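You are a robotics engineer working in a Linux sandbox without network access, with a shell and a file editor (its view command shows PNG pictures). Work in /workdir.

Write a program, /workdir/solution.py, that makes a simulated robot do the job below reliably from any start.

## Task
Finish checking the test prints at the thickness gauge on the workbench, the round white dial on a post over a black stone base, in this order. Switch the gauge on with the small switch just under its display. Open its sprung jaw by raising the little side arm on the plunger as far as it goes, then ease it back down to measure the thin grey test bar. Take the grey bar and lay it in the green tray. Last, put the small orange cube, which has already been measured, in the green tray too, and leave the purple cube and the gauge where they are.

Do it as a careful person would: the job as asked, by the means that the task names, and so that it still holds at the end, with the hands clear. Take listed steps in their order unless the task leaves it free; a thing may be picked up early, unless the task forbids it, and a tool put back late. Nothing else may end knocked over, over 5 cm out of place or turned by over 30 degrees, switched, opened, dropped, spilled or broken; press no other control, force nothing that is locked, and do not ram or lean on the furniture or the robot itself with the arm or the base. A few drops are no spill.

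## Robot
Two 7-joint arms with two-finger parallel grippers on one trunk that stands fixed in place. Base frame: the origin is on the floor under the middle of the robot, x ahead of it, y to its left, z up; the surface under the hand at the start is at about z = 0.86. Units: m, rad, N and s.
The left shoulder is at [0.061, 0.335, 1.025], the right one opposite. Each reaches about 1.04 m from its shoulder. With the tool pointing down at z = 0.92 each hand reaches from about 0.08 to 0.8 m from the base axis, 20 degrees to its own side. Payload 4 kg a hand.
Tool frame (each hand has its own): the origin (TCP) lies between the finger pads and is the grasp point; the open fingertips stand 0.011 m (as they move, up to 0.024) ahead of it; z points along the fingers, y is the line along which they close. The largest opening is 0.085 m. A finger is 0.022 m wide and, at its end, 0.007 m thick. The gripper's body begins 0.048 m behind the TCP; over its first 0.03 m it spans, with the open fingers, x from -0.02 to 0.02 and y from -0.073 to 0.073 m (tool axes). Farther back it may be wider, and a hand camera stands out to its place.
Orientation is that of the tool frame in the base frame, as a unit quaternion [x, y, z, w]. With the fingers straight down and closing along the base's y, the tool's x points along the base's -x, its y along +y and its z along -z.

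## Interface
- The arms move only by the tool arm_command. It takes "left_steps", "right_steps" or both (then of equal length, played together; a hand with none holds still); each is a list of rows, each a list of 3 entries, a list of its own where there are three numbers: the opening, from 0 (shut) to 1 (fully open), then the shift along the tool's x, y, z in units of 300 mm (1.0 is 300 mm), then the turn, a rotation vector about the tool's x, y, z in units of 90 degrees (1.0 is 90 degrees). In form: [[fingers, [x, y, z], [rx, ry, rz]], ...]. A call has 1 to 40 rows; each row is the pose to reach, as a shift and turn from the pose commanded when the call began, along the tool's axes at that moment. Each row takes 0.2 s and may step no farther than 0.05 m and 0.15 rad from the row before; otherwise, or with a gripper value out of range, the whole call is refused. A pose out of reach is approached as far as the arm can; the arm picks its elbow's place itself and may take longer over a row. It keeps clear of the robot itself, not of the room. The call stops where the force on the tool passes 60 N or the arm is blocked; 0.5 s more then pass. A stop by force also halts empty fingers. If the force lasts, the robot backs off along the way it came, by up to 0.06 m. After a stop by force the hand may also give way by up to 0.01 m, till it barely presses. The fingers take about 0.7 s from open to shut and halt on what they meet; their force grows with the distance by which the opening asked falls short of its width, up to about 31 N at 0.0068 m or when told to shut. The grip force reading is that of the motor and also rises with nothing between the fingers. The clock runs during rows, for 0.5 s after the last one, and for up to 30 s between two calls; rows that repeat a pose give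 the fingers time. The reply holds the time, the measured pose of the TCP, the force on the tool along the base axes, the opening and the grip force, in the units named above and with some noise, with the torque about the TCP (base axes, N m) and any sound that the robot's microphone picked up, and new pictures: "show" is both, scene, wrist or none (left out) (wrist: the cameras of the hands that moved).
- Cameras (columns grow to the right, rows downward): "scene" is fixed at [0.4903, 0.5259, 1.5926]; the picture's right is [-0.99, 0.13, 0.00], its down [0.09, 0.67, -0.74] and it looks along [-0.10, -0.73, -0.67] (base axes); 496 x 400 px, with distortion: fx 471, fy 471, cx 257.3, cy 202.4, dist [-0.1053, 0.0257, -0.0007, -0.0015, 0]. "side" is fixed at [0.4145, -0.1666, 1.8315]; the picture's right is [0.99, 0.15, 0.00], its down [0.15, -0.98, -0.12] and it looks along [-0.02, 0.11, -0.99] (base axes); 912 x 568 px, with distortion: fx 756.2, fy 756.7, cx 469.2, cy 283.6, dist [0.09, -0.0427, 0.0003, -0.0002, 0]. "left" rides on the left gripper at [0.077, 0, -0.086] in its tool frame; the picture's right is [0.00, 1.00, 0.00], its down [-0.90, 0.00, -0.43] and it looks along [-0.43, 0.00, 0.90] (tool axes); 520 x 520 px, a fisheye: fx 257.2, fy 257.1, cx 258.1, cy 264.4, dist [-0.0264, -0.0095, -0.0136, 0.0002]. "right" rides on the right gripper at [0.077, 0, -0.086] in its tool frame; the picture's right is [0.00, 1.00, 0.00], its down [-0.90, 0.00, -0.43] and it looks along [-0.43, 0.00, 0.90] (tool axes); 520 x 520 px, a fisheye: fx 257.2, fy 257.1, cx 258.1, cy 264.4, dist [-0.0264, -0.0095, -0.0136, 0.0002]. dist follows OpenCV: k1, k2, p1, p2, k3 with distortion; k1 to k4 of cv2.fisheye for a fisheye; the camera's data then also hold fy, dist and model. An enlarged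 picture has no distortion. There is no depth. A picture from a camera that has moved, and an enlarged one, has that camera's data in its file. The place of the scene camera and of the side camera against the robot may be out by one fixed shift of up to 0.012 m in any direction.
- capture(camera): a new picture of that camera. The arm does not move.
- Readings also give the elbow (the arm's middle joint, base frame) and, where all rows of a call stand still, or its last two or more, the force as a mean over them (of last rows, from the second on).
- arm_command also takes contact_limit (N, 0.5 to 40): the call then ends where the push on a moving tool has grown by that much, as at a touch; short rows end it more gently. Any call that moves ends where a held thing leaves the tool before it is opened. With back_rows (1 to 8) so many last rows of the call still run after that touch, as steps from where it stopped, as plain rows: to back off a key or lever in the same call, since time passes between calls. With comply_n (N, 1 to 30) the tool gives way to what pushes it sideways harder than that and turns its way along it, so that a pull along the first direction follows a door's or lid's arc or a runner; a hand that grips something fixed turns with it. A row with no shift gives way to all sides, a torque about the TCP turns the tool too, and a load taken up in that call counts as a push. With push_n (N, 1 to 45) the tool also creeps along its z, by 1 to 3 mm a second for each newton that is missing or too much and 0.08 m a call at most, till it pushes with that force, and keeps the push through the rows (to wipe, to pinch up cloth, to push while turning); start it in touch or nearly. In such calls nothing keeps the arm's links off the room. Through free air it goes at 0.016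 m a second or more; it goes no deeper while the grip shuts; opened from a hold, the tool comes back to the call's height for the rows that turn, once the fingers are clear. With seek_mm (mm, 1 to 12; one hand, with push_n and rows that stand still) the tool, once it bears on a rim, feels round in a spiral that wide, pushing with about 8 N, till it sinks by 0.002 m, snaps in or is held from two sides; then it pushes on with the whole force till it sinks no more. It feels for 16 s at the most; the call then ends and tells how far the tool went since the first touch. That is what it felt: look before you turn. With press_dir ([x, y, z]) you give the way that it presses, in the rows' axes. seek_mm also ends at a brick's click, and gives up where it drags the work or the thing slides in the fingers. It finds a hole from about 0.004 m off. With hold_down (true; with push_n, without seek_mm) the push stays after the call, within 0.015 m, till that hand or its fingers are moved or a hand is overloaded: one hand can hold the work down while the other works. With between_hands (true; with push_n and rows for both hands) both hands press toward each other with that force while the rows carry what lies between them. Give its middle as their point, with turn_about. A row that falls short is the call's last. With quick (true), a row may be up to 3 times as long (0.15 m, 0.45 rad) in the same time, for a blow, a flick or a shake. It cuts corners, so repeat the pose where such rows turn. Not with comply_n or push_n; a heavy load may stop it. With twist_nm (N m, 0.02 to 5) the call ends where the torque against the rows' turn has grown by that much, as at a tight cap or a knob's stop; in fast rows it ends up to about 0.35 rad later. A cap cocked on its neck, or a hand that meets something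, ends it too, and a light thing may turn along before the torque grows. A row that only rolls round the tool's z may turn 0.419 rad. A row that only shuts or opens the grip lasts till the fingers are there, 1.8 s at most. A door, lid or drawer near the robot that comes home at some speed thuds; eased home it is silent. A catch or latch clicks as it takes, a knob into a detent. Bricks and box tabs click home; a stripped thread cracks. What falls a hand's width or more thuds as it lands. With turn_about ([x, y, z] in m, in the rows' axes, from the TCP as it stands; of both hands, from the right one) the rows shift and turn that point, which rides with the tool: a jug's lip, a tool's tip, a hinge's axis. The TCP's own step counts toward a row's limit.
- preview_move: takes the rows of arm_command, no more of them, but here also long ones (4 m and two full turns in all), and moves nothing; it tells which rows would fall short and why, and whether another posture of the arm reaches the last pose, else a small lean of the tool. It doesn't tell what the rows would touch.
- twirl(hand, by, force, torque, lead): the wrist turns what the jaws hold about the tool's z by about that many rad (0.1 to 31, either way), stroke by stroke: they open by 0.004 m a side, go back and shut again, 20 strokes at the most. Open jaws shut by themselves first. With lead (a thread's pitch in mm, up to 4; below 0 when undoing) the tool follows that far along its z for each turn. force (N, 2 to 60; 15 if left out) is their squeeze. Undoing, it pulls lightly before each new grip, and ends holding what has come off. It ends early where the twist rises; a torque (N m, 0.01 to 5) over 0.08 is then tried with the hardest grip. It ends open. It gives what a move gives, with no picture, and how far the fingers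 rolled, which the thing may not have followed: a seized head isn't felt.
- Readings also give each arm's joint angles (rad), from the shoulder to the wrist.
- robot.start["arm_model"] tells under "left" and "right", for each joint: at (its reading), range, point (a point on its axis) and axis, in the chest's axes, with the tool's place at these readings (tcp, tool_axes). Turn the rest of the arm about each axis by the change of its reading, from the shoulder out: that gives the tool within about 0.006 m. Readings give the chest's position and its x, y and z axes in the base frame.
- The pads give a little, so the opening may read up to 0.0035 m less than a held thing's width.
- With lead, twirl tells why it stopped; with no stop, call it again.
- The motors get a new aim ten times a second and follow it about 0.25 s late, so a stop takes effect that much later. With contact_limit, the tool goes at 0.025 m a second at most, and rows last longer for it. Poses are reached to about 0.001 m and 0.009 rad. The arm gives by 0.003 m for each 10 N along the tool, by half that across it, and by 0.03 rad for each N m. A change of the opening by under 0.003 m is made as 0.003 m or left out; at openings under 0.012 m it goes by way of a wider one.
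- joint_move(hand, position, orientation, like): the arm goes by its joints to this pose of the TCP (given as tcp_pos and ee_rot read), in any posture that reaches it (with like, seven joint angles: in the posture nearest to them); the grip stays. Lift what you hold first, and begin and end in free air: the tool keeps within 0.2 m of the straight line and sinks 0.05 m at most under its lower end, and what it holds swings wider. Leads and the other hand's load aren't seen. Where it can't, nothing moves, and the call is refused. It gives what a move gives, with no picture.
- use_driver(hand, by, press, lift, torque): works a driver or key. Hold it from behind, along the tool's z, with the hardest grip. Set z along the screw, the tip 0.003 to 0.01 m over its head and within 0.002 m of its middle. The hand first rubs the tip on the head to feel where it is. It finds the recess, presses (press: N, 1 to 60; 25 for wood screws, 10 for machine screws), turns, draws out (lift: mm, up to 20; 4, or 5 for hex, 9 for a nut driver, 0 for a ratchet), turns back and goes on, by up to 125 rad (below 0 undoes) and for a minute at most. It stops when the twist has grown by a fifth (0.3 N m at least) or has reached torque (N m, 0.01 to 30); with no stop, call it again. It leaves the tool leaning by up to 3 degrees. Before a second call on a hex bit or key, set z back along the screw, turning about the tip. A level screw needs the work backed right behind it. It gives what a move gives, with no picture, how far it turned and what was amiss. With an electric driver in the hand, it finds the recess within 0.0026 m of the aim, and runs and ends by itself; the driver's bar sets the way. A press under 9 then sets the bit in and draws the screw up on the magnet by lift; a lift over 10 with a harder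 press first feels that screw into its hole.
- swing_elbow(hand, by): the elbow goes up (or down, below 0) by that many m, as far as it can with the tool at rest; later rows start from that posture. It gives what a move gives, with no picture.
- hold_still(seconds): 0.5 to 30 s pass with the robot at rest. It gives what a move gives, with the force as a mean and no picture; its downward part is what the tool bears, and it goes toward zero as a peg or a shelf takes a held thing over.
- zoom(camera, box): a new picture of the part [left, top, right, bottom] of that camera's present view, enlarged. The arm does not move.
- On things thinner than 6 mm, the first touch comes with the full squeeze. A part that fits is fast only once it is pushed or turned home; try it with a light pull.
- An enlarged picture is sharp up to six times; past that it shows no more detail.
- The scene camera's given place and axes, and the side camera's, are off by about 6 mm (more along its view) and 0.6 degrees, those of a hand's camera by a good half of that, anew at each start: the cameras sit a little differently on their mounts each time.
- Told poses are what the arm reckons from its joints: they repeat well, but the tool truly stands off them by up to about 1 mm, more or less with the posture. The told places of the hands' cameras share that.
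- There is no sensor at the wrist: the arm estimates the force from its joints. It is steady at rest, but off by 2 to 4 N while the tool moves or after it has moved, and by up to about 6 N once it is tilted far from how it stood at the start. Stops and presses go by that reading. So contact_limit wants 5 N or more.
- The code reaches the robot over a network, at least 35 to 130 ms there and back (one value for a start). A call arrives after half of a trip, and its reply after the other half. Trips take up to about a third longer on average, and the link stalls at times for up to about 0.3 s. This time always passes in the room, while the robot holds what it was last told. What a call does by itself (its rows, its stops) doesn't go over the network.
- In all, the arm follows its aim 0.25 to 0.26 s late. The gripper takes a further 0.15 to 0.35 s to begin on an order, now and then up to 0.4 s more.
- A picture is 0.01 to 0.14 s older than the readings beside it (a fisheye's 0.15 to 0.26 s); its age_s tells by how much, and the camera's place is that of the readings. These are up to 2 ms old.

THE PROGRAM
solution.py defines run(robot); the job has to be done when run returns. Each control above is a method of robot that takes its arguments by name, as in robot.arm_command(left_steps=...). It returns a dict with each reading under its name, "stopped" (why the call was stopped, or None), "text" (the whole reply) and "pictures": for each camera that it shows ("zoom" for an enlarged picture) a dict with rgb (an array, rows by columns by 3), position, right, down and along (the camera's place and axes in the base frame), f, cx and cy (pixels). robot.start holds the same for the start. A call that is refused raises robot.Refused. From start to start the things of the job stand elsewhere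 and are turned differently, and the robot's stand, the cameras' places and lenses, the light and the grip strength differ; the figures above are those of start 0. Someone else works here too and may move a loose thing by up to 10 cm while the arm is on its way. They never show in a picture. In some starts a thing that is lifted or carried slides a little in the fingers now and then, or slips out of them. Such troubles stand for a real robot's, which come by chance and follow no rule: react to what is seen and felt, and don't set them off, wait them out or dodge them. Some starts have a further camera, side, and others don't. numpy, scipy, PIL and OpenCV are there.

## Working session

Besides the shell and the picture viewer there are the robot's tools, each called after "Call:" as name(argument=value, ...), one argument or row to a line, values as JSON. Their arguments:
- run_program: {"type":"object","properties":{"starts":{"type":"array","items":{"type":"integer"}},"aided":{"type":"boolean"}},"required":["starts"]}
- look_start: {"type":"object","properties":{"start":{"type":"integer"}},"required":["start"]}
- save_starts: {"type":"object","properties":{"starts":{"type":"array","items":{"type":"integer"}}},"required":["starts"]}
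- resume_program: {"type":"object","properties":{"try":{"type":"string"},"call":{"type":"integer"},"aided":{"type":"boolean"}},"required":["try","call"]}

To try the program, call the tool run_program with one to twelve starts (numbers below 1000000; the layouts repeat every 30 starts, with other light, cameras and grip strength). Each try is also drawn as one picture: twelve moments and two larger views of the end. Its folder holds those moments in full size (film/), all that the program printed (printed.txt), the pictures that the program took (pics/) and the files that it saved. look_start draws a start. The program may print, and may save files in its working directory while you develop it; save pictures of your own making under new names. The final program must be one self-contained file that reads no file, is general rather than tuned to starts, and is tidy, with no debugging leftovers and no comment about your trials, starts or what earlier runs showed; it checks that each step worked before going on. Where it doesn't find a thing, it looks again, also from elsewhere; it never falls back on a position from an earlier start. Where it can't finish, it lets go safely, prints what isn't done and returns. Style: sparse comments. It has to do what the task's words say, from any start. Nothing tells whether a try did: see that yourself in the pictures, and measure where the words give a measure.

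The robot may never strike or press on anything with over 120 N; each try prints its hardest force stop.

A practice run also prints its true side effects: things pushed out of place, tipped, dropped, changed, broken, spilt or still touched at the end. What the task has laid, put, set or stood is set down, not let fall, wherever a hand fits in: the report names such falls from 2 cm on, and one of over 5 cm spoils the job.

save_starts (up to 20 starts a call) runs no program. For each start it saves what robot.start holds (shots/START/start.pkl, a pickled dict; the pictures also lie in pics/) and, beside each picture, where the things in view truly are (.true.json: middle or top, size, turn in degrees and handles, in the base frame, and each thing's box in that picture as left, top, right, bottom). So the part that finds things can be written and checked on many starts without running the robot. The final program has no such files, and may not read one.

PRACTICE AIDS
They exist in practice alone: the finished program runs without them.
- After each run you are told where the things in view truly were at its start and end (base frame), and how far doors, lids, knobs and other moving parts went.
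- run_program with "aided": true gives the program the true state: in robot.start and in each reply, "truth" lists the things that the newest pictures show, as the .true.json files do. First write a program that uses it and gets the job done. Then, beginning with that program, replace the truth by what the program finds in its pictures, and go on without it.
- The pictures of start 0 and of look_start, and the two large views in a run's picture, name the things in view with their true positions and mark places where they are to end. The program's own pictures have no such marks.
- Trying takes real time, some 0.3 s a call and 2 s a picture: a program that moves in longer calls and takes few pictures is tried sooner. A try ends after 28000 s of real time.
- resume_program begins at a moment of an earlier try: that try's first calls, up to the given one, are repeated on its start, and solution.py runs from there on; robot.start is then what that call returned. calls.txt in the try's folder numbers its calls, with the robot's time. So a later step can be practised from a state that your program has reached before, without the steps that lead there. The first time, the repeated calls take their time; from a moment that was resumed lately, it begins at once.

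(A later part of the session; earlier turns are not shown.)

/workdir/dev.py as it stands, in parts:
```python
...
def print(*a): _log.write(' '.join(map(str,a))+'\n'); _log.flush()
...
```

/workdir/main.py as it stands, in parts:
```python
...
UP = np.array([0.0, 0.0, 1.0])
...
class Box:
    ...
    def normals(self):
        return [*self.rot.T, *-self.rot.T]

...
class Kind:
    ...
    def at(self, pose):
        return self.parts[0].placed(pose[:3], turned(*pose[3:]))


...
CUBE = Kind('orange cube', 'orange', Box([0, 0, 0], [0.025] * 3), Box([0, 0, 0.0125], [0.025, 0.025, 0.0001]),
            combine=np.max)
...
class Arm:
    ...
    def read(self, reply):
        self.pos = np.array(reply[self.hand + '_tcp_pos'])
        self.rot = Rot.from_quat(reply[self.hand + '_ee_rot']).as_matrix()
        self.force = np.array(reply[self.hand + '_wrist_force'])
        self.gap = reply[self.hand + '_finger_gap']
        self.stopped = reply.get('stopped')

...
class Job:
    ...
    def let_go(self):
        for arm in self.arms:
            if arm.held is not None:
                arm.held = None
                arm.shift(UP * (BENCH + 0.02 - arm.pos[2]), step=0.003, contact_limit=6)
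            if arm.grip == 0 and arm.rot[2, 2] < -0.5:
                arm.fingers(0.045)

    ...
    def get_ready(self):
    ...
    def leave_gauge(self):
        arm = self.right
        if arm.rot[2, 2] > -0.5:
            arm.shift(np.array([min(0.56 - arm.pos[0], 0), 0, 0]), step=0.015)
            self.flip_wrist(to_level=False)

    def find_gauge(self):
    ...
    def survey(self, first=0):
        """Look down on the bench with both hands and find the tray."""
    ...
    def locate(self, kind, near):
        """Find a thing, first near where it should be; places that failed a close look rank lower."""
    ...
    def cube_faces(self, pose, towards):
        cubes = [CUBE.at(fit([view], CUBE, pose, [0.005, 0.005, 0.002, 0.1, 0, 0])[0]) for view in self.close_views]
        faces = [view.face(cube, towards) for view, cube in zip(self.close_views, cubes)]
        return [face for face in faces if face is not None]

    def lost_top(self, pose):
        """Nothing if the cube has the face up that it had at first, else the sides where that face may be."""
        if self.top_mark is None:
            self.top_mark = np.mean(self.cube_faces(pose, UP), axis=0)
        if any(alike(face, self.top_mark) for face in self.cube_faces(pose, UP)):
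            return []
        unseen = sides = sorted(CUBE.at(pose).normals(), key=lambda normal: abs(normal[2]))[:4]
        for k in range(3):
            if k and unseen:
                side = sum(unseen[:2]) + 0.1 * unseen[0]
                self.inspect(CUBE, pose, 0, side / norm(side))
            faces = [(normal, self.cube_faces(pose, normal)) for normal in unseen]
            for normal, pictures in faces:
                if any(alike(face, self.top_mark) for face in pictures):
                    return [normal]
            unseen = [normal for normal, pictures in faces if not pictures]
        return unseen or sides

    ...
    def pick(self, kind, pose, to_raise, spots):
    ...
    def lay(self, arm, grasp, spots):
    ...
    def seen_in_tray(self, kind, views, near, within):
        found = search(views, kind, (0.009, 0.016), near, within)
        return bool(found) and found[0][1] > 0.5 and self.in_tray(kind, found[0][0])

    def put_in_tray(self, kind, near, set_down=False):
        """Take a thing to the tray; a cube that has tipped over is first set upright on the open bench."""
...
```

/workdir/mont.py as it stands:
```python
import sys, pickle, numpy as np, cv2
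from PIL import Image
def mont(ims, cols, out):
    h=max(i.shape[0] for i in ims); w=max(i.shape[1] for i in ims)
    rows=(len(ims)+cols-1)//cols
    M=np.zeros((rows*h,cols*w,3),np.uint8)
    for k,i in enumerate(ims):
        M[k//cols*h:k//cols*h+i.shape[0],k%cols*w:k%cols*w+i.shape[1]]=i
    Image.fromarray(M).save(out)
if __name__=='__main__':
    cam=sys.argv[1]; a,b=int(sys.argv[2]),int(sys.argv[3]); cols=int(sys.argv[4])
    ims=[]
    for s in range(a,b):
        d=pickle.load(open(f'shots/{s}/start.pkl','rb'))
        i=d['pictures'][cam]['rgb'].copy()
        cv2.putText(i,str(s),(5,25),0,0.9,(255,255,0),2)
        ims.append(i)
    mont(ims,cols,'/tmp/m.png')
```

```bash
cd /workdir && python3 - <<'E'
s=open('main.py').read()
s=s.replace("self.top_mark = np.mean(self.cube_faces(pose, UP), axis=0)","self.top_mark = self.cube_faces(pose, UP)[0]")
open('main.py','w').write(s)
E
cat > devtumble.py <<'E'

# ==== practice scenario: tip the cube on purpose, then let the program right it ====
def _scenario(robot):
    job=Job(robot)
    try:
        job.get_ready(); job.find_gauge(); job.leave_gauge()
        pose=job.locate(CUBE,None); job.lost_top(pose)
        sides=sorted(CUBE.at(pose).normals(),key=lambda n:abs(n[2]))[:4]
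        k=int(robot.start['right_tcp_pos'][0]*1e4)%4
        try:
            arm,g=job.pick(CUBE,pose,[sides[k]],job.bench_spots); near=job.lay(arm,g,job.bench_spots)
        except Setback as e: print('scenario',e); job.let_go(); near=pose
        print('==== righting')
        job.put_in_tray(CUBE,near); job.survey(); print('in tray',job.seen_in_tray(CUBE,job.views,job.tray,0.15))
    except Setback as e: print('STOP',e)
_run=_scenario
E
cat main.py dev.py devtumble.py > solution.py
```

```text
(no output)
```

Call:
run_program(
  starts=[25,4,6,8],
  aided=true,
)

```text
start 25: the program ran to its end; ended at 217 s after 143 calls; force stops 0; side effects: none; picture: runs/011_start25/film.png
truly, at the start (base frame, m): thickness gauge power switch middle [0.688, -0.02, 1.026], turned to -24.0 degrees (shut -24.0, open 24.0); thickness gauge lifter middle [0.715, -0.041, 0.96], slid to 0.0115 (shut 0.0, open 0.05); printed test bar middle [0.691, -0.025, 0.901], turned 180.0 degrees; done tray top [0.301, 0.105, 0.863], turned 37.0 degrees; test cube middle [0.586, -0.17, 0.872], turned 50.0 degrees; done tray middle [0.301, 0.105, 0.885], turned 37.0 degrees; spool roller middle [0.516, -0.15, 0.869], turned -94.0 degrees; spool roller middle [0.519, -0.225, 0.869], turned -96.0 degrees; test cube middle [0.54, -0.096, 0.872], turned -90.0 degrees; drone battery middle [0.538, 0.104, 0.873], turned -90.0 degrees; drone battery middle [0.536, 0.169, 0.873], turned -88.0 degrees; drone battery middle [0.524, 0.234, 0.873], turned -82.0 degrees; spool roller middle [0.53, -0.3, 0.869], turned -85.0 degrees; arbor press ram middle [0.72, -0.25, 1.123], slid to -0.0 (shut 0.0, open 0.07); drone battery charger power switch middle [0.653, 0.152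, 0.883], turned to -24.0 degrees (shut -24.0, open 24.0)
truly, at the end (base frame, m): thickness gauge power switch middle [0.688, -0.02, 1.026], turned to -24.0 degrees (shut -24.0, open 24.0); thickness gauge lifter middle [0.715, -0.041, 0.96], slid to 0.0115 (shut 0.0, open 0.05); printed test bar middle [0.691, -0.025, 0.901], turned 180.0 degrees; done tray top [0.301, 0.105, 0.863], turned 37.0 degrees; test cube middle [0.279, 0.088, 0.875], turned -54.0 degrees; done tray middle [0.301, 0.105, 0.885], turned 37.0 degrees; arbor press ram middle [0.72, -0.25, 1.123], slid to -0.0 (shut 0.0, open 0.07); spool roller middle [0.516, -0.15, 0.869], turned -94.0 degrees; drone battery middle [0.524, 0.234, 0.873], turned -82.0 degrees; spool roller middle [0.519, -0.225, 0.869], turned -96.0 degrees; drone battery middle [0.536, 0.169, 0.873], turned -88.0 degrees; drone battery middle [0.538, 0.104, 0.873], turned -90.0 degrees; test cube middle [0.54, -0.096, 0.872], turned -90.0 degrees; spool roller middle [0.53, -0.3, 0.869], turned -85.0 degrees; arbor press lever middle [0.769, -0.325, 1.259], turned to -0.0 degrees (shut 0.0, open 95.0); drone battery charger power switch middle [0.653, 0.152, 0.883], turned to -24.0 degrees (shut -24.0, open 24.0)
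truly, parts that move: thickness gauge power switch turns from -24 (shut) to 24 (open) degrees: -24 at the start, -24 to -24 on the way, -24 at the end; thickness gauge lifter slides from 0 (shut) to 50 (open) mm: 11.5 at the start, 11.5 to 11.5 on the way, 11.5 at the end; arbor press ram slides from 0 (shut) to 70 (open) mm: -0 at the start, -0 to -0 on the way, -0 at the end; drone battery charger power switch turns from -24 (shut) to 24 (open) degrees: -24 at the start, -24 to -24 on the way, -24 at the end; arbor press lever turns from 0 (shut) to 95 (open) degrees: -0 at the start, -0 to -0 on the way, -0 at the end; wire drawer slides from 0 (shut) to 340 (open) mm: 0 at the start, 0 to 0 on the way, 0 at the end; servos drawer slides from 0 (shut) to 340 (open) mm: 0 at the start, 0 to 0 on the way, 0 at the end

start 4: the program ran to its end; ended at 133 s after 87 calls; force stops 0; side effects: none; picture: runs/011_start4/film.png
truly, at the start (base frame, m): thickness gauge power switch middle [0.688, -0.07, 1.026], turned to -24.0 degrees (shut -24.0, open 24.0); thickness gauge lifter middle [0.715, -0.091, 0.96], slid to 0.0115 (shut 0.0, open 0.05); printed test bar middle [0.691, -0.075, 0.901], turned 180.0 degrees; done tray top [0.303, 0.256, 0.863], turned -26.0 degrees; test cube middle [0.492, 0.134, 0.872], turned -29.0 degrees; drone battery middle [0.567, 0.195, 0.873], turned -88.0 degrees; drone battery middle [0.568, 0.13, 0.873], turned -90.0 degrees; done tray middle [0.303, 0.256, 0.885], turned -26.0 degrees; drone battery middle [0.555, 0.26, 0.873], turned -82.0 degrees; drone battery charger power switch middle [0.653, 0.102, 0.883], turned to -24.0 degrees (shut -24.0, open 24.0); spool roller middle [0.516, -0.2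, 0.869], turned -94.0 degrees; test cube middle [0.57, -0.07, 0.872], turned -90.0 degrees; finished sensor board middle [0.547, 0.4, 0.864], turned -85.0 degrees; drone battery charger middle [0.74, 0.18, 0.889], turned -90.0 degrees; spool roller middle [0.519, -0.275, 0.869], turned -96.0 degrees; arbor press ram middle [0.72, -0.3, 1.123], slid to -0.0 (shut 0.0, open 0.07)
truly, at the end (base frame, m): thickness gauge power switch middle [0.688, -0.07, 1.026], turned to -24.0 degrees (shut -24.0, open 24.0); thickness gauge lifter middle [0.715, -0.091, 0.96], slid to 0.0115 (shut 0.0, open 0.05); printed test bar middle [0.691, -0.075, 0.901], turned 180.0 degrees; done tray top [0.303, 0.256, 0.863], turned -26.0 degrees; test cube middle [0.328, 0.24, 0.875], turned -71.0 degrees; done tray middle [0.303, 0.256, 0.885], turned -26.0 degrees; spool roller middle [0.516, -0.2, 0.869], turned -94.0 degrees; arbor press ram middle [0.72, -0.3, 1.123], slid to -0.0 (shut 0.0, open 0.07); spool roller middle [0.519, -0.275, 0.869], turned -96.0 degrees; drone battery middle [0.567, 0.195, 0.873], turned -88.0 degrees; drone battery middle [0.555, 0.26, 0.873], turned -82.0 degrees; drone battery middle [0.568, 0.13, 0.873], turned -90.0 degrees; test cube middle [0.57, -0.07, 0.872], turned -90.0 degrees; spool roller middle [0.53, -0.35, 0.869], turned -85.0 degrees
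truly, parts that move: thickness gauge power switch turns from -24 (shut) to 24 (open) degrees: -24 at the start, -24 to -24 on the way, -24 at the end; thickness gauge lifter slides from 0 (shut) to 50 (open) mm: 11.5 at the start, 11.5 to 11.5 on the way, 11.5 at the end; drone battery charger power switch turns from -24 (shut) to 24 (open) degrees: -24 at the start, -24 to -24 on the way, -24 at the end; arbor press ram slides from 0 (shut) to 70 (open) mm: -0 at the start, -0 to -0 on the way, -0 at the end; arbor press lever turns from 0 (shut) to 95 (open) degrees: -0 at the start, -0 to -0 on the way, -0 at the end; board test jig pin plate slides from 0 (shut) to 70 (open) mm: -0 at the start, -0 to -0 on the way, -0 at the end

start 6: the program ran to its end; ended at 219 s after 127 calls; force stops 0; side effects: none; picture: runs/011_start6/film.png
truly, at the start (base frame, m): thickness gauge power switch middle [0.738, -0.07, 1.026], turned to -24.0 degrees (shut -24.0, open 24.0); thickness gauge lifter middle [0.765, -0.091, 0.96], slid to 0.0115 (shut 0.0, open 0.05); printed test bar middle [0.741, -0.075, 0.901], turned 180.0 degrees; done tray top [0.367, -0.084, 0.863], turned 114.0 degrees; test cube middle [0.551, 0.061, 0.872], turned 57.0 degrees; drone battery middle [0.525, 0.195, 0.873], turned -88.0 degrees; drone battery middle [0.527, 0.13, 0.873], turned -90.0 degrees; drone battery middle [0.513, 0.26, 0.873], turned -82.0 degrees; done tray middle [0.367, -0.084, 0.885], turned 114.0 degrees; test cube middle [0.529, -0.07, 0.872], turned -90.0 degrees; drone battery charger power switch middle [0.703, 0.102, 0.883], turned to -24.0 degrees (shut -24.0, open 24.0); spool roller middle [0.566, -0.2, 0.869], turned -94.0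 degrees; finished sensor board middle [0.597, 0.4, 0.864], turned -85.0 degrees; spool roller middle [0.569, -0.275, 0.869], turned -96.0 degrees; spool roller middle [0.58, -0.35, 0.869], turned -85.0 degrees; drone battery charger middle [0.79, 0.18, 0.889], turned -90.0 degrees
truly, at the end (base frame, m): thickness gauge power switch middle [0.738, -0.07, 1.026], turned to -24.0 degrees (shut -24.0, open 24.0); thickness gauge lifter middle [0.765, -0.091, 0.96], slid to 0.0115 (shut 0.0, open 0.05); printed test bar middle [0.741, -0.075, 0.901], turned 180.0 degrees; done tray top [0.367, -0.084, 0.863], turned 114.0 degrees; test cube middle [0.352, -0.061, 0.875], turned -66.0 degrees; done tray middle [0.367, -0.084, 0.885], turned 114.0 degrees; drone battery middle [0.525, 0.195, 0.873], turned -88.0 degrees; drone battery middle [0.513, 0.26, 0.873], turned -82.0 degrees; drone battery middle [0.527, 0.13, 0.873], turned -90.0 degrees; test cube middle [0.529, -0.07, 0.872], turned -90.0 degrees; spool roller middle [0.566, -0.2, 0.869], turned -94.0 degrees; spool roller middle [0.569, -0.275, 0.869], turned -96.0 degrees; arbor press ram middle [0.77, -0.3, 1.123], slid to -0.0 (shut 0.0, open 0.07); spool roller middle [0.58, -0.35, 0.869], turned -85.0 degrees
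truly, parts that move: thickness gauge power switch turns from -24 (shut) to 24 (open) degrees: -24 at the start, -24 to -24 on the way, -24 at the end; thickness gauge lifter slides from 0 (shut) to 50 (open) mm: 11.5 at the start, 11.5 to 11.5 on the way, 11.5 at the end; drone battery charger power switch turns from -24 (shut) to 24 (open) degrees: -24 at the start, -24 to -24 on the way, -24 at the end; wire drawer slides from 0 (shut) to 340 (open) mm: 0 at the start, 0 to 0 on the way, 0 at the end; arbor press ram slides from 0 (shut) to 70 (open) mm: -0 at the start, -0 to -0 on the way, -0 at the end; arbor press lever turns from 0 (shut) to 95 (open) degrees: -0 at the start, -0 to -0 on the way, -0 at the end; board test jig pin plate slides from 0 (shut) to 70 (open) mm: -0 at the start, -0 to -0 on the way, -0 at the end

start 8: the program ran to its end; ended at 240 s after 149 calls; force stops 0; side effects: none; picture: runs/011_start8/film.png
truly, at the start (base frame, m): thickness gauge power switch middle [0.688, -0.07, 1.026], turned to -24.0 degrees (shut -24.0, open 24.0); thickness gauge lifter middle [0.715, -0.091, 0.96], slid to 0.0115 (shut 0.0, open 0.05); printed test bar middle [0.691, -0.075, 0.901], turned 180.0 degrees; done tray top [0.29, -0.121, 0.863], turned 114.0 degrees; test cube middle [0.559, -0.077, 0.872], turned 6.0 degrees; drone battery middle [0.475, 0.13, 0.873], turned -90.0 degrees; drone battery middle [0.473, 0.195, 0.873], turned -88.0 degrees; drone battery middle [0.461, 0.26, 0.873], turned -82.0 degrees; test cube middle [0.477, -0.07, 0.872], turned -90.0 degrees; drone battery charger power switch middle [0.653, 0.102, 0.883], turned to -24.0 degrees (shut -24.0, open 24.0); done tray middle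 [0.29, -0.121, 0.885], turned 114.0 degrees; spool roller middle [0.516, -0.2, 0.869], turned -94.0 degrees; drone battery charger middle [0.74, 0.18, 0.889], turned -90.0 degrees; spool roller middle [0.519, -0.275, 0.869], turned -96.0 degrees; finished sensor board middle [0.547, 0.4, 0.864], turned -85.0 degrees; thickness gauge middle [0.74, -0.07, 0.98], turned -90.0 degrees
truly, at the end (base frame, m): thickness gauge power switch middle [0.688, -0.07, 1.026], turned to -24.0 degrees (shut -24.0, open 24.0); thickness gauge lifter middle [0.715, -0.091, 0.96], slid to 0.0115 (shut 0.0, open 0.05); printed test bar middle [0.691, -0.075, 0.901], turned 180.0 degrees; done tray top [0.29, -0.121, 0.863], turned 114.0 degrees; test cube middle [0.276, -0.093, 0.875], turned 69.0 degrees; done tray middle [0.29, -0.121, 0.885], turned 114.0 degrees; drone battery middle [0.473, 0.195, 0.873], turned -88.0 degrees; drone battery middle [0.475, 0.13, 0.873], turned -90.0 degrees; drone battery middle [0.461, 0.26, 0.873], turned -82.0 degrees; test cube middle [0.477, -0.07, 0.872], turned -90.0 degrees; spool roller middle [0.516, -0.2, 0.869], turned -94.0 degrees; arbor press ram middle [0.72, -0.3, 1.123], slid to -0.0 (shut 0.0, open 0.07); spool roller middle [0.519, -0.275, 0.869], turned -96.0 degrees; spool roller middle [0.53, -0.35, 0.869], turned -85.0 degrees
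truly, parts that move: thickness gauge power switch turns from -24 (shut) to 24 (open) degrees: -24 at the start, -24 to -24 on the way, -24 at the end; thickness gauge lifter slides from 0 (shut) to 50 (open) mm: 11.5 at the start, 11.5 to 11.5 on the way, 11.5 at the end; drone battery charger power switch turns from -24 (shut) to 24 (open) degrees: -24 at the start, -24 to -24 on the way, -24 at the end; arbor press ram slides from 0 (shut) to 70 (open) mm: -0 at the start, -0 to -0 on the way, -0 at the end; arbor press lever turns from 0 (shut) to 95 (open) degrees: -0 at the start, -0 to -0 on the way, -0 at the end
```

```bash
cd /workdir && for s in 25 4 6 8; do echo "=== $s"; grep -v "fit orange\|green tray\|t=[0-9]* \(inspect\|plan\|pick\|lay\)\|arm_command stopped in row.*changed by\|short" runs/011_start$s/log.txt | cut -c1-170; done
```

```text
=== 25
  [5] fit finger pads q 0.61 [-2.3  3.7 -1.4]
  [9] fit finger pads q 0.53 [-0.3 -0.4  1.6]
   [12] repose True
   [13] repose True
  [15] search thickness gauge [0.58, 0.37, 0.24, 0.22, 0.18] err [ 0.8 -0.7  0. ] [-1.  0.  0.]
  [16] fit thickness gauge q 0.66 err [-3.5 -1.4  1.2] [-0.7  0.   0. ]
   [19] repose True
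   [20] repose True
  [24] search orange cube [0.73, 0.44, 0.38, 0.36, 0.33] err [-0.4  0.5  0.5] [4. 0. 0.]
  [32] search orange cube [0.96, 0.9, 0.59, 0.51, 0.49] err [ 2.6 -0.7 -6.8] [-4.3  1.9 -6. ]
[32] t=51 lost_top
    face [0. 0. 1.] [1.0, 0.96]
   -> [] cpu 0.3
   -> ('right', array([-41.,   0.,  29.,   0.]), array([-0.0082,  0.    ,  0.0148]), np.float64(0.0108)) cpu 1.7
   [42] moved orange [0.587, -0.17, 0.873] 49.0 -> [0.587, -0.169, 0.951] 49.0 tilt 1 
   -> 0.0248 cpu 1.8
   [44] moved orange [0.587, -0.169, 0.95] 49.0 -> [0.439, -0.08, 0.95] 67.0 tilt 1 
   [45] moved orange [0.439, -0.08, 0.95] 67.0 -> [0.439, -0.08, 0.895] 67.0 tilt 1 
   [46] moved orange [0.439, -0.08, 0.895] 67.0 -> [0.44, -0.079, 0.873] 66.0 tilt 2 
   -> (array([ 0.4403, -0.0796,  0.8784]), array([ 0.0025, -0.2294, -0.0066])) cpu 1.4
==== righting
  [55] search orange cube [0.7, 0.49, 0.43, 0.43, 0.41] err [0.9 0.6 0.4] [ 6.6 -2.6 -3.7]
  [63] search orange cube [0.9, 0.31, 0.28] err [ 0.7  0.7 -2.4] [1.6 2.8 6.4]
[63] t=96 lost_top
    face [0. 0. 1.] [0.93, 0.89]
   -> [] cpu 0.2
   [64] arm_command stopped in row 13 (right hand): the arm was blocked; the commanded pose is now the measure ['the right forearm leant on something, up to 17 N', 'stops
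   -> ('left', array([-23.,  -0.,   0.,   0.]), array([-0.    ,  0.    ,  0.0124]), np.float64(0.0162)) cpu 0.5
   [67] arm_command  ['the right forearm leant on something, up to 8 N', 'stops so far: 1']
   [70] arm_command  ['the right forearm leant on something, up to 8 N', 'stops so far: 1']
   [71] arm_command  ['the right forearm leant on something, up to 8 N', 'stops so far: 1']
   [72] arm_command  ['the right forearm leant on something, up to 8 N', 'stops so far: 1']
   [73] arm_command  ['the right forearm leant on something, up to 8 N', 'stops so far: 1']
   [74] moved orange [0.44, -0.078, 0.873] 67.0 -> [0.441, -0.079, 0.952] 67.0 tilt 1 
   [74] arm_command  ['the right forearm leant on something, up to 8 N', 'stops so far: 1']
   -> 0.0252 cpu 0.7
   [76] moved orange [0.441, -0.079, 0.952] 67.0 -> [0.333, 0.121, 0.888] 83.0 tilt 9 
   [76] arm_command  ['the right forearm leant on something, up to 10 N', 'stops so far: 1']
   [77] moved orange [0.333, 0.121, 0.888] 83.0 -> [0.337, 0.118, 0.883] 86.0 tilt 30 
   [78] moved orange [0.337, 0.118, 0.883] 86.0 -> [0.339, 0.109, 0.875] 80.0 tilt 0 
   [78] arm_command stopped in row 1 (left hand): the held thing left the tool; the commanded pose is now the  ['the right forearm leant on something, up to 8 N', 'stops 
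orange cube: it slipped out of the fingers; trying again
[78] t=121 let_go
   [79] arm_command  ['the right forearm leant on something, up to 8 N', 'stops so far: 1']
   [80] arm_command  ['the right forearm leant on something, up to 8 N', 'stops so far: 1']
   [81] arm_command  ['the right forearm leant on something, up to 10 N', 'stops so far: 1']
   [82] arm_command  ['the right forearm leant on something, up to 8 N', 'stops so far: 1']
   [83] arm_command  ['the right forearm leant on something, up to 8 N', 'stops so far: 1']
  [85] search orange cube [0.8, 0.39] err [ 4.2  3.4 -6. ] [  1.6 -11.7  14.2]
   [86] arm_command  ['the right forearm leant on something, up to 28 N', 'stops so far: 1']
   [88] arm_command  ['the right forearm leant on something, up to 28 N', 'stops so far: 1']
   [91] arm_command  ['the right forearm leant on something, up to 23 N', 'stops so far: 1']
  [93] search orange cube [0.86, 0.46] err [2.8 0.3 0.2] [ -2.8   6.9 -12.4]
[93] t=140 lost_top
    face [0. 0. 1.] [0.93, 0.93]
   -> [] cpu 0.2
   -> ('left', array([-10.,  -0.,   0.,   0.]), array([-0.    ,  0.    ,  0.0124]), np.float64(0.019)) cpu 0.4
   [96] arm_command  ['the right forearm leant on something, up to 23 N', 'stops so far: 1']
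   [99] arm_command  ['the right forearm leant on something, up to 22 N', 'stops so far: 1']
   [100] moved orange [0.339, 0.109, 0.875] 80.0 -> [0.272, 0.129, 0.875] 74.0 tilt 0 
   [100] arm_command  ['the right forearm leant on something, up to 22 N', 'stops so far: 1']
   [101] moved orange [0.272, 0.129, 0.875] 74.0 -> [0.258, 0.133, 0.875] 75.0 tilt 0 
   [101] arm_command  ['the right forearm leant on something, up to 22 N', 'stops so far: 1']
   [102] arm_command  ['the right forearm leant on something, up to 22 N', 'stops so far: 1']
orange cube: the fingers did not get the orange cube; trying again
[102] t=150 let_go
   [103] arm_command  ['the right forearm leant on something, up to 22 N', 'stops so far: 1']
   [104] arm_command  ['the right forearm leant on something, up to 22 N', 'stops so far: 1']
   [105] arm_command  ['the right forearm leant on something, up to 23 N', 'stops so far: 1']
   [106] arm_command  ['the right forearm leant on something, up to 21 N', 'stops so far: 1']
   [107] arm_command  ['the right forearm leant on something, up to 21 N', 'stops so far: 1']
  [109] search orange cube [0.73, 0.69, 0.45] err [ 3.5  3.6 -3.9] [  1.3 -17.9  -2.8]
   [110] arm_command  ['stops so far: 1']
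   [112] arm_command  ['stops so far: 1']
   [115] arm_command  ['stops so far: 1']
  [117] search orange cube [1.0] err [-0.2  4.2 -1.8] [  1.5 -15.7  -2.8]
[117] t=172 lost_top
    face [0. 0. 1.] [0.89, 0.89]
   -> [] cpu 0.2
   [118] arm_command stopped in row 20 (right hand): the arm was blocked; the commanded pose is now the measure ['the right forearm leant on something, up to 22 N', 'stop
   -> ('left', array([164.,   0.,  29.,   0.]), array([-0.0082,  0.    ,  0.0148]), np.float64(0.006)) cpu 0.4
   [121] arm_command  ['stops so far: 2']
   [124] arm_command  ['stops so far: 2']
   [125] arm_command  ['stops so far: 2']
   [126] arm_command  ['stops so far: 2']
   [127] arm_command  ['stops so far: 2']
   [128] moved orange [0.258, 0.132, 0.876] 74.0 -> [0.257, 0.132, 0.953] 74.0 tilt 0 
   [128] arm_command  ['stops so far: 2']
   -> 0.0252 cpu 0.6
   [130] moved orange [0.257, 0.132, 0.952] 74.0 -> [0.279, 0.088, 0.955] -54.0 tilt 0 
   [130] arm_command  ['stops so far: 2']
   [132] moved orange [0.279, 0.088, 0.955] -54.0 -> [0.278, 0.088, 0.899] -54.0 tilt 0 
   [132] arm_command  ['stops so far: 2']
   [133] moved orange [0.278, 0.088, 0.899] -54.0 -> [0.279, 0.088, 0.876] -54.0 tilt 1 
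   [134] arm_command  ['stops so far: 2']
   [135] arm_command  ['stops so far: 2']
   [136] arm_command  ['stops so far: 2']
   -> (array([0.2772, 0.0865, 0.8762]), array([-0.0301, -0.    , -0.0088])) cpu 0.3
  [138] search orange cube [0.82, 0.71] err [ 8.2  6.5 -7.7] [ 6.5  4.7 -4. ]
   [139] arm_command  ['stops so far: 2']
   [140] arm_command  ['stops so far: 2']
   [141] arm_command  ['stops so far: 2']
  [143] search orange cube [0.79] err [ 1.9  1.  -4.4] [-0.2  2.2  4.8]
in tray True
end 143 216.3
=== 4
  [5] fit finger pads q 0.58 [-2.8 -3.6  2.9]
  [9] fit finger pads q 0.56 [ 2.9  2.3 -0.6]
   [12] repose True
   [13] repose True
  [15] search thickness gauge [0.47, 0.32, 0.3, 0.25, 0.18] err [-2.2  0.9  0. ] [-0.  0.  0.]
  [16] fit thickness gauge q 0.65 err [-0.8  0.3 -1.2] [0.3 0.  0. ]
   [19] repose True
   [20] repose True
  [24] search orange cube [0.85, 0.47, 0.43, 0.4, 0.39] err [ 1.4 -3.8  0.5] [-0.4  0.   0. ]
  [32] search orange cube [0.99, 0.5] err [ 2.4 -1.5 -0.4] [ 2.7 -0.1  1.2]
[32] t=51 lost_top
    face [0. 0. 1.] [1.0, 0.97]
   -> [] cpu 0.3
   -> ('left', array([151.,  -0.,   0.,   0.]), array([-0.    ,  0.    ,  0.0124]), np.float64(0.0101)) cpu 2.0
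   [42] moved orange [0.492, 0.134, 0.873] -29.0 -> [0.492, 0.136, 0.952] -29.0 tilt 0 
   -> 0.0249 cpu 2.2
   [44] moved orange [0.492, 0.136, 0.952] -29.0 -> [0.441, -0.002, 0.953] -86.0 tilt 0 
   [45] moved orange [0.441, -0.002, 0.953] -86.0 -> [0.439, -0.002, 0.896] -85.0 tilt 0 
   [46] moved orange [0.439, -0.002, 0.896] -85.0 -> [0.44, -0.002, 0.873] -86.0 tilt 0 
   -> (array([0.4402, 0.0004, 0.8731]), array([ 0.2337, -0.1675, -0.0119])) cpu 1.7
==== righting
  [54] search orange cube [0.88, 0.79, 0.77, 0.5, 0.3] err [ 0.3 -1.6  3.1] [ 0.8 -5.1  4.2]
  [62] search orange cube [0.98, 0.56] err [ 1.2 -1.4 -0.9] [-0.5 -1.7  5.2]
[62] t=100 lost_top
    face [0. 0. 1.] [0.97, 0.95]
   -> [] cpu 0.2
   -> ('left', array([4., 0., 0., 0.]), array([-0.    ,  0.    ,  0.0124]), np.float64(0.0162)) cpu 0.5
   [72] moved orange [0.44, -0.003, 0.873] -86.0 -> [0.441, -0.002, 0.952] -86.0 tilt 1 
   -> 0.0249 cpu 0.7
   [74] moved orange [0.441, -0.002, 0.952] -86.0 -> [0.327, 0.241, 0.955] -71.0 tilt 0 
   [76] moved orange [0.327, 0.241, 0.955] -71.0 -> [0.328, 0.24, 0.9] -71.0 tilt 0 
   [77] moved orange [0.328, 0.24, 0.9] -71.0 -> [0.328, 0.24, 0.876] -71.0 tilt 0 
   -> (array([0.3295, 0.2409, 0.8755]), array([ 0.0303,  0.    , -0.0095])) cpu 0.3
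  [82] search orange cube [0.93] err [2.  3.8 2.7] [ -3.  -22.3  18.9]
  [87] search orange cube [0.85, 0.76] err [ 6.4 -0.2  1.1] [ -5.1 -30.1   7.1]
in tray True
end 87 133.1
=== 6
  [5] fit finger pads q 0.57 [ 0.6 -0.5 -0.2]
  [9] fit finger pads q 0.55 [-2.6 -0.3 -1.8]
   [12] repose True
   [13] repose True
  [15] search thickness gauge [0.61, 0.22, 0.21, 0.21, 0.19] err [3.6 3.9 0. ] [-0.1  0.   0. ]
  [16] fit thickness gauge q 0.66 err [ 2.2  1.2 -0.6] [0.6 0.  0. ]
   [19] repose True
   [20] repose True
  [24] search orange cube [0.88, 0.5, 0.46, 0.45, 0.35] err [-0.9 -3.5  0.5] [1.1 0.  0. ]
  [32] search orange cube [0.99, 0.69, 0.56, 0.34] err [ 0.4 -0.8  1.3] [-0.1 -1.7 -0.8]
[32] t=54 lost_top
    face [0. 0. 1.] [1.0, 0.96]
   -> [] cpu 0.3
   -> ('right', array([-34.,  -0.,  22., -60.]), array([-0.006 ,  0.    ,  0.0148]), np.float64(0.0109)) cpu 1.5
   [43] moved orange [0.551, 0.062, 0.873] 56.0 -> [0.551, 0.06, 0.951] 56.0 tilt 0 
   -> 0.0247 cpu 1.7
   [45] moved orange [0.551, 0.061, 0.951] 56.0 -> [0.56, 0.001, 0.959] 23.0 tilt 60 
   [46] moved orange [0.56, 0.001, 0.959] 23.0 -> [0.559, 0.001, 0.902] 24.0 tilt 60 
   [47] moved orange [0.559, 0.001, 0.902] 24.0 -> [0.56, 0.0, 0.877] 24.0 tilt 60 
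   [48] moved orange [0.56, 0.0, 0.877] 24.0 -> [0.564, -0.009, 0.872] 24.0 tilt 90 
   -> (array([ 0.5604, -0.001 ,  0.8766]), array([-0.0014,  0.2125, -0.0084])) cpu 1.3
==== righting
  [55] search orange cube [0.89, 0.82, 0.76, 0.58, 0.3] err [-0.5 -3.4 -0.7] [-3.  -2.2  3.4]
  [63] search orange cube [0.98, 0.88] err [ 4.7 -0.7 -5.1] [-2.1 -0.4 -3.5]
[63] t=109 lost_top
    face [0. 0. 1.] [0.27, 0.25]
    face [-0.39  0.92 -0.  ] [0.32]
    face [-0.92 -0.39 -0.  ] [0.3, 0.29]
  [70] search orange cube [1.0, 0.57] err [-1.6  2.8 -2.1] [2.6 1.5 0.8]
    face [ 0.39 -0.92  0.  ] [0.93]
    face [0.92 0.39 0.  ] [0.3]
   -> [array([ 0.388 , -0.9217,  0.    ])] cpu 2.5
   -> ('right', array([-67.,   0., -22.,  60.]), array([0.006 , 0.    , 0.0148]), np.float64(0.016)) cpu 1.6
   [81] moved orange [0.565, -0.009, 0.873] 23.0 -> [0.565, -0.007, 0.953] 23.0 tilt 90 
   -> 0.0252 cpu 1.8
   [83] moved orange [0.565, -0.008, 0.952] 23.0 -> [0.44, 0.2, 0.956] 84.0 tilt 30 
   [84] moved orange [0.44, 0.2, 0.956] 84.0 -> [0.439, 0.199, 0.901] 84.0 tilt 30 
   [85] moved orange [0.439, 0.199, 0.901] 84.0 -> [0.439, 0.2, 0.877] 84.0 tilt 30 
   [86] moved orange [0.439, 0.2, 0.877] 84.0 -> [0.432, 0.201, 0.872] 84.0 tilt 0 
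   -> (array([0.4395, 0.2001, 0.8776]), array([-0.2326,  0.1825, -0.0074])) cpu 1.3
  [93] search orange cube [0.86, 0.62, 0.58, 0.42] err [ 0.5 -1.7 -5.3] [-0.8  1.6 -4.6]
  [101] search orange cube [1.0, 0.66, 0.49] err [-0.  -0.4  0.6] [ 3.3 -2.5 -0.2]
[101] t=176 lost_top
    face [0. 0. 1.] [0.9, 0.94]
   -> [] cpu 0.1
   -> ('left', array([174.,   0.,   0.,   0.]), array([-0.    ,  0.    ,  0.0124]), np.float64(0.0139)) cpu 0.6
   [112] moved orange [0.432, 0.202, 0.873] 84.0 -> [0.432, 0.202, 0.953] 84.0 tilt 1 
   -> 0.0252 cpu 0.7
   [114] moved orange [0.432, 0.202, 0.953] 84.0 -> [0.351, -0.06, 0.955] -66.0 tilt 0 
   [116] moved orange [0.351, -0.06, 0.955] -66.0 -> [0.352, -0.06, 0.901] -66.0 tilt 1 
   [117] moved orange [0.352, -0.06, 0.901] -66.0 -> [0.352, -0.061, 0.876] -66.0 tilt 0 
   -> (array([ 0.3542, -0.0598,  0.8752]), array([-0.0291, -0.0001, -0.0098])) cpu 0.3
  [122] search orange cube [0.91] err [  5.5   2.2 -12.3] [4.7 1.1 4.7]
  [127] search orange cube [0.89] err [ 4.8 -3.7 -9.1] [-10.1 -14.6  20.5]
in tray True
end 127 218.7
=== 8
  [5] fit finger pads q 0.59 [-0.6  2.  -1.8]
  [9] fit finger pads q 0.55 [-0.   2.1  7.1]
   [12] repose True
   [13] repose True
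  [15] search thickness gauge [0.55, 0.32, 0.31, 0.19, 0.18] err [0.5 1.6 0. ] [-0.2  0.   0. ]
  [16] fit thickness gauge q 0.73 err [-3.1  0.1  1.2] [-0.5  0.   0. ]
   [19] repose True
   [20] repose True
  [24] search orange cube [0.82, 0.42, 0.38, 0.37, 0.36] err [-1.2 -1.4  0.5] [-2.7  0.   0. ]
  [32] search orange cube [0.99, 0.79, 0.78, 0.32] err [-0.3  0.2  0.1] [-2.9 -1.4 -1.5]
[32] t=52 lost_top
    face [0. 0. 1.] [0.99, 0.94]
   -> [] cpu 0.3
   -> ('right', array([-85.,   0., -29.,  60.]), array([0.0082, 0.    , 0.0148]), np.float64(0.0159)) cpu 1.8
   [42] moved orange [0.559, -0.077, 0.873] 5.0 -> [0.56, -0.077, 0.952] 5.0 tilt 0 
   -> 0.0248 cpu 1.9
   [44] moved orange [0.56, -0.077, 0.952] 5.0 -> [0.48, -0.001, 0.953] 39.0 tilt 59 
   [45] moved orange [0.48, -0.001, 0.953] 39.0 -> [0.481, -0.001, 0.897] 39.0 tilt 59 
   [46] moved orange [0.481, -0.001, 0.897] 39.0 -> [0.48, -0.001, 0.877] 39.0 tilt 58 
   [48] moved orange [0.481, -0.001, 0.877] 39.0 -> [0.475, 0.006, 0.872] 39.0 tilt 90 
   -> (array([ 0.4801, -0.0004,  0.8822]), array([-0.0328,  0.2241, -0.0028])) cpu 1.4
==== righting
  [55] search orange cube [0.92, 0.74, 0.63, 0.48, 0.24] err [-5.  -3.5  8.6] [1.5 8.8 6.9]
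  [63] search orange cube [1.0, 0.54] err [ 1.5 -1.8 -4.1] [-1.1  4.3 -3. ]
[63] t=102 lost_top
    face [0. 0. 1.] [0.52, 0.56]
    face [-0.62  0.78 -0.  ] [0.88]
    face [-0.78 -0.62 -0.  ] [0.24]
   -> [array([-0.6228,  0.7823, -0.    ])] cpu 0.7
   -> ('right', array([-51.,   0.,  29., -60.]), array([-0.0082,  0.    ,  0.0148]), np.float64(0.0159)) cpu 2.0
   [74] moved orange [0.475, 0.006, 0.873] 39.0 -> [0.476, 0.007, 0.954] 39.0 tilt 90 
   -> 0.0248 cpu 2.2
   [76] moved orange [0.476, 0.007, 0.953] 39.0 -> [0.479, 0.0, 0.957] 39.0 tilt 30 
   [77] moved orange [0.479, 0.0, 0.957] 39.0 -> [0.481, -0.001, 0.902] 39.0 tilt 30 
   [78] moved orange [0.481, -0.001, 0.902] 39.0 -> [0.48, -0.001, 0.877] 39.0 tilt 30 
   [79] moved orange [0.48, -0.001, 0.877] 39.0 -> [0.485, -0.006, 0.872] 39.0 tilt 0 
   -> (array([ 0.48  , -0.0001,  0.8768]), array([-0.0335,  0.2239, -0.0082])) cpu 1.6
  [86] search orange cube [0.92, 0.69, 0.48, 0.35, 0.31] err [-2.9 -1.5  4.5] [  8.3 -14.7   2.8]
  [94] search orange cube [1.0, 0.37] err [ 1.8  1.  -4.8] [0.9 2.3 3.3]
[94] t=159 lost_top
    face [0. 0. 1.] [0.96, 0.93]
   -> [] cpu 0.2
   -> ('right', array([-51.,  -0.,   0.,   0.]), array([-0.    ,  0.    ,  0.0124]), np.float64(0.0162)) cpu 0.5
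   [104] moved orange [0.485, -0.006, 0.873] 39.0 -> [0.485, -0.006, 0.952] 39.0 tilt 1 
   -> 0.0248 cpu 0.7
   [106] moved orange [0.485, -0.005, 0.952] 39.0 -> [0.276, -0.094, 0.952] 69.0 tilt 0 
   [108] moved orange [0.276, -0.094, 0.952] 69.0 -> [0.281, -0.094, 0.875] 67.0 tilt 0 
   [108] arm_command stopped in row 3 (right hand): the held thing left the tool; the commanded pose is now the []
orange cube: it slipped out of the fingers; trying again
[108] t=179 let_go
  [115] search orange cube [0.78, 0.68, 0.44] err [ 3.2 -1.5 -5.9] [ -6.9 -24.2  -1.5]
  [123] search orange cube [0.86, 0.4] err [ 1.1 -0.   0.6] [ -0.5 -13.5   5. ]
[123] t=199 lost_top
    face [0. 0. 1.] [0.98, 0.96]
   -> [] cpu 0.1
   -> ('right', array([-24.,   0.,   0.,   0.]), array([-0.    ,  0.    ,  0.0124]), np.float64(0.0192)) cpu 0.4
   [134] moved orange [0.281, -0.094, 0.876] 67.0 -> [0.282, -0.093, 0.952] 66.0 tilt 1 
   -> 0.0248 cpu 0.5
   [136] moved orange [0.282, -0.093, 0.951] 66.0 -> [0.275, -0.094, 0.954] 69.0 tilt 1 
   [138] moved orange [0.275, -0.094, 0.954] 69.0 -> [0.276, -0.094, 0.9] 69.0 tilt 0 
   [139] moved orange [0.276, -0.094, 0.9] 69.0 -> [0.276, -0.093, 0.876] 69.0 tilt 0 
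   -> (array([ 0.2765, -0.0933,  0.8764]), array([-0.0303,  0.0005, -0.0086])) cpu 0.2
  [144] search orange cube [0.98] err [  4.9  -1.2 -13.4] [ 1.1 -5.4 -5.8]
  [149] search orange cube [0.84] err [ 0.6 -2.  -6.5] [-0.2 10.2 -8.7]
in tray True
end 149 239.7
```

View /workdir/runs/011_start25/film.png

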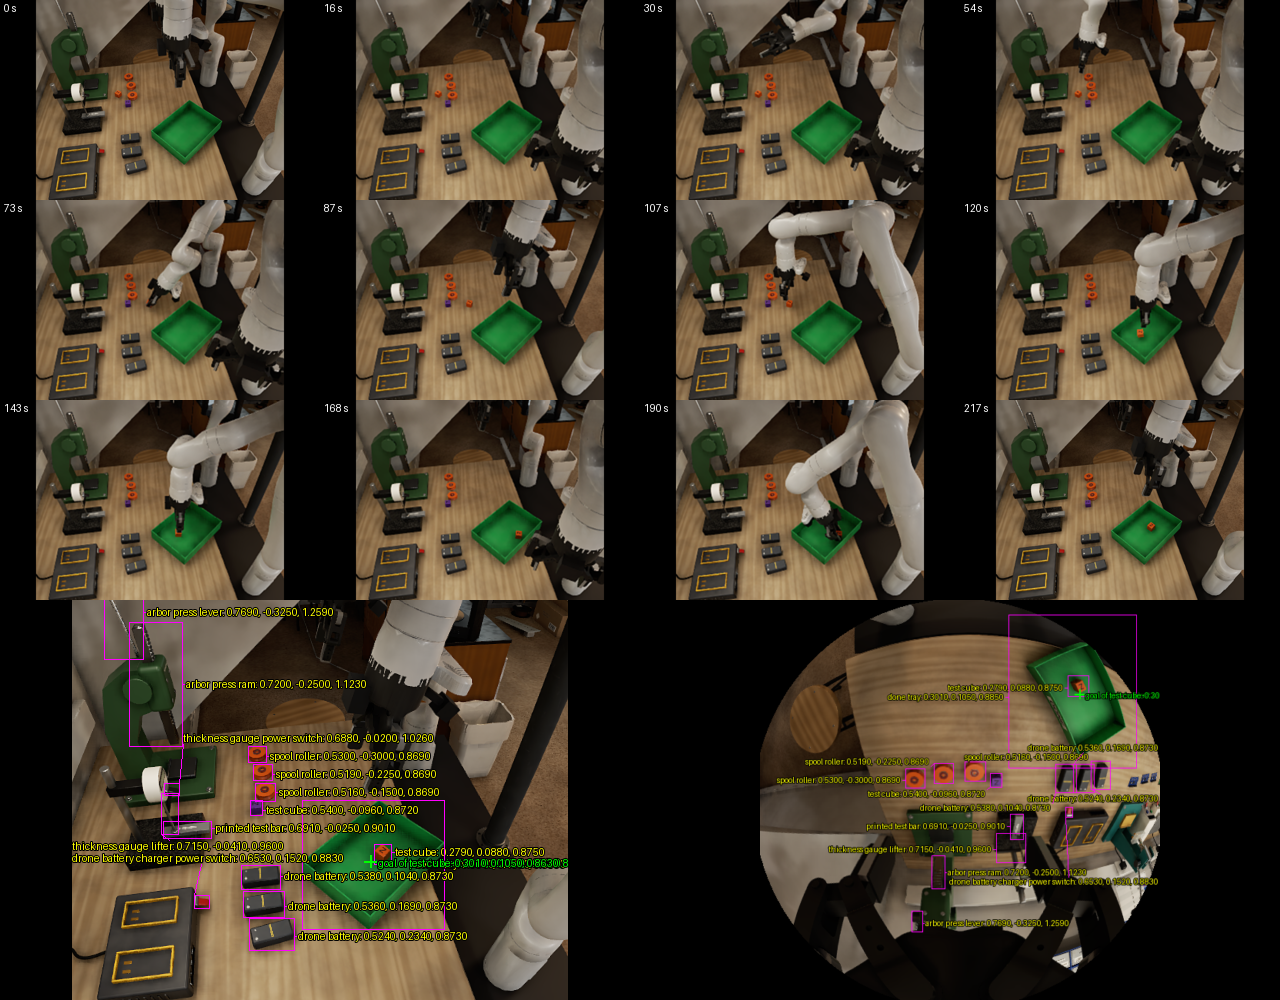

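```bash
cd /workdir && sed -n 55,70p runs/011_start25/calls.txt; ls runs/011_start25/film; cat runs/011_start25/printed.txt | head
```

```text
55 86.8 s capture
56 92.5 s arm_command
57 92.6 s preview_move
58 95.0 s arm_command
59 95.0 s capture
60 95.1 s zoom
61 96.2 s arm_command
62 96.2 s capture
63 96.3 s zoom
64 101.5 s arm_command
65 101.6 s preview_move
66 101.7 s preview_move
67 107.0 s arm_command
68 107.1 s capture
69 107.2 s zoom
70 109.1 s arm_command
00_0s.png
01_16s.png
02_30s.png
03_54s.png
04_73s.png
05_87s.png
06_107s.png
07_120s.png
08_143s.png
09_168s.png
10_190s.png
11_217s.png
```

```bash
cd /workdir && cat > solution.py <<'E'
import cv2,numpy as np
def run(robot):
    print(robot.start['text'])
    for cam in ('scene','side','left','right'):
        try:
            p=robot.capture(camera=cam)['pictures'][cam]; cv2.imwrite(f'x_{cam}.png',np.asarray(p['rgb'])[...,::-1])
        except Exception as e: print(cam,e)
E
```

```text
(no output)
```

Call:
resume_program(
  try="011_start25",
  call=64,
)

```text
start 25: the program ran to its end; ended at 102 s after 4 calls; force stops 0; side effects: none; picture: runs/012_start25/film.png
truly, at the start (base frame, m): thickness gauge power switch middle [0.688, -0.02, 1.026], turned to -24.0 degrees (shut -24.0, open 24.0); thickness gauge lifter middle [0.715, -0.041, 0.96], slid to 0.0115 (shut 0.0, open 0.05); printed test bar middle [0.691, -0.025, 0.901], turned 180.0 degrees; done tray top [0.301, 0.105, 0.863], turned 37.0 degrees; test cube middle [0.586, -0.17, 0.872], turned 50.0 degrees; done tray middle [0.301, 0.105, 0.885], turned 37.0 degrees; spool roller middle [0.516, -0.15, 0.869], turned -94.0 degrees; spool roller middle [0.519, -0.225, 0.869], turned -96.0 degrees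; test cube middle [0.54, -0.096, 0.872], turned -90.0 degrees; drone battery middle [0.538, 0.104, 0.873], turned -90.0 degrees; drone battery middle [0.536, 0.169, 0.873], turned -88.0 degrees; drone battery middle [0.524, 0.234, 0.873], turned -82.0 degrees; spool roller middle [0.53, -0.3, 0.869], turned -85.0 degrees; arbor press ram middle [0.72, -0.25, 1.123], slid to -0.0 (shut 0.0, open 0.07); drone battery charger power switch middle [0.653, 0.152, 0.883], turned to -24.0 degrees (shut -24.0, open 24.0)
truly, at the end (base frame, m): thickness gauge power switch middle [0.688, -0.02, 1.026], turned to -24.0 degrees (shut -24.0, open 24.0); thickness gauge lifter middle [0.715, -0.041, 0.96], slid to 0.0115 (shut 0.0, open 0.05); printed test bar middle [0.691, -0.025, 0.901], turned 180.0 degrees; done tray top [0.301, 0.105, 0.863], turned 37.0 degrees; test cube middle [0.439, -0.079, 0.872], turned 66.0 degrees; finished sensor board middle [0.528, 0.535, 0.864], turned -79.0 degrees; finished sensor board middle [0.547, 0.45, 0.864], turned -85.0 degrees; spool roller middle [0.53, -0.3, 0.869], turned -85.0 degrees; finished sensor board middle [0.515, 0.62, 0.864], turned -79.0 degrees
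truly, parts that move: thickness gauge power switch turns from -24 (shut) to 24 (open) degrees: -24 at the start, -24 to -24 on the way, -24 at the end; thickness gauge lifter slides from 0 (shut) to 50 (open) mm: 11.5 at the start, 11.5 to 11.5 on the way, 11.5 at the end; arbor press ram slides from 0 (shut) to 70 (open) mm: -0 at the start, -0 to -0 on the way, -0 at the end; drone battery charger power switch turns from -24 (shut) to 24 (open) degrees: -24 at the start, -24 to -24 on the way, -24 at the end; arbor press lever turns from 0 (shut) to 95 (open) degrees: -0 at the start, -0 to -0 on the way, -0 at the end
clock: 101.5
left_tcp_pos: [0.2996, 0.4488, 1.2004]
left_ee_rot: [-0.467, 0.884, -0.002, 0.003]
left_wrist_force: [1.7, -1.8, 0.8]
left_torque: [0.25, 0.27, 0.15]
left_finger_gap: 0.0851
left_grasp_force: 0.2
left_joint angles: [0.487, -0.176, 0.754, 1.475, 0.122, 1.789, 2.456]
left_elbow: [0.002, 0.3688, 1.44]
right_tcp_pos: [0.3028, -0.446, 1.1992]
right_ee_rot: [0.46, 0.888, 0.001, 0.0]
right_wrist_force: [-0.1, 1.3, 0.0]
right_torque: [-0.15, 0.01, -0.11]
right_finger_gap: 0.0851
right_grasp_force: 0.0
right_joint angles: [0.405, -0.152, 0.7, 1.471, 0.098, 1.785, 2.498]
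right_elbow: [0.008, -0.3599, 1.4408]
right joints allow a turn about the tool's z of: [5.585, -1.222]
the right forearm leant on something, up to 17 N
chest position: [0.0001, 0.0004, 1.025]
chest axes: [[1.0, 0.0, -0.0001], [0.0, 1.0, -0.0002], [0.0001, 0.0002, 1.0]]
stops so far: 1
stopped in row 13 (right hand): the arm was blocked; the commanded pose is now the measured one
```

```bash
cd /workdir && ls runs/012_start25/ runs/012_start25/film; python3 -c "
import cv2,glob
from mont import mont
ims=[cv2.resize(cv2.imread(f)[...,::-1],(700,560)) for f in sorted(glob.glob('runs/012_start25/x_*.png'))]
mont(ims,2,'/tmp/m.png')"
```

```text
runs/012_start25/:
calls.txt
film
film.png
pics
printed.txt
solution.py
x_left.png
x_right.png
x_scene.png
x_side.png

runs/012_start25/film:
00_0s.png
01_11s.png
02_16s.png
03_30s.png
04_38s.png
05_54s.png
06_61s.png
07_73s.png
08_80s.png
09_92s.png
10_102s.png
11_102s.png
```

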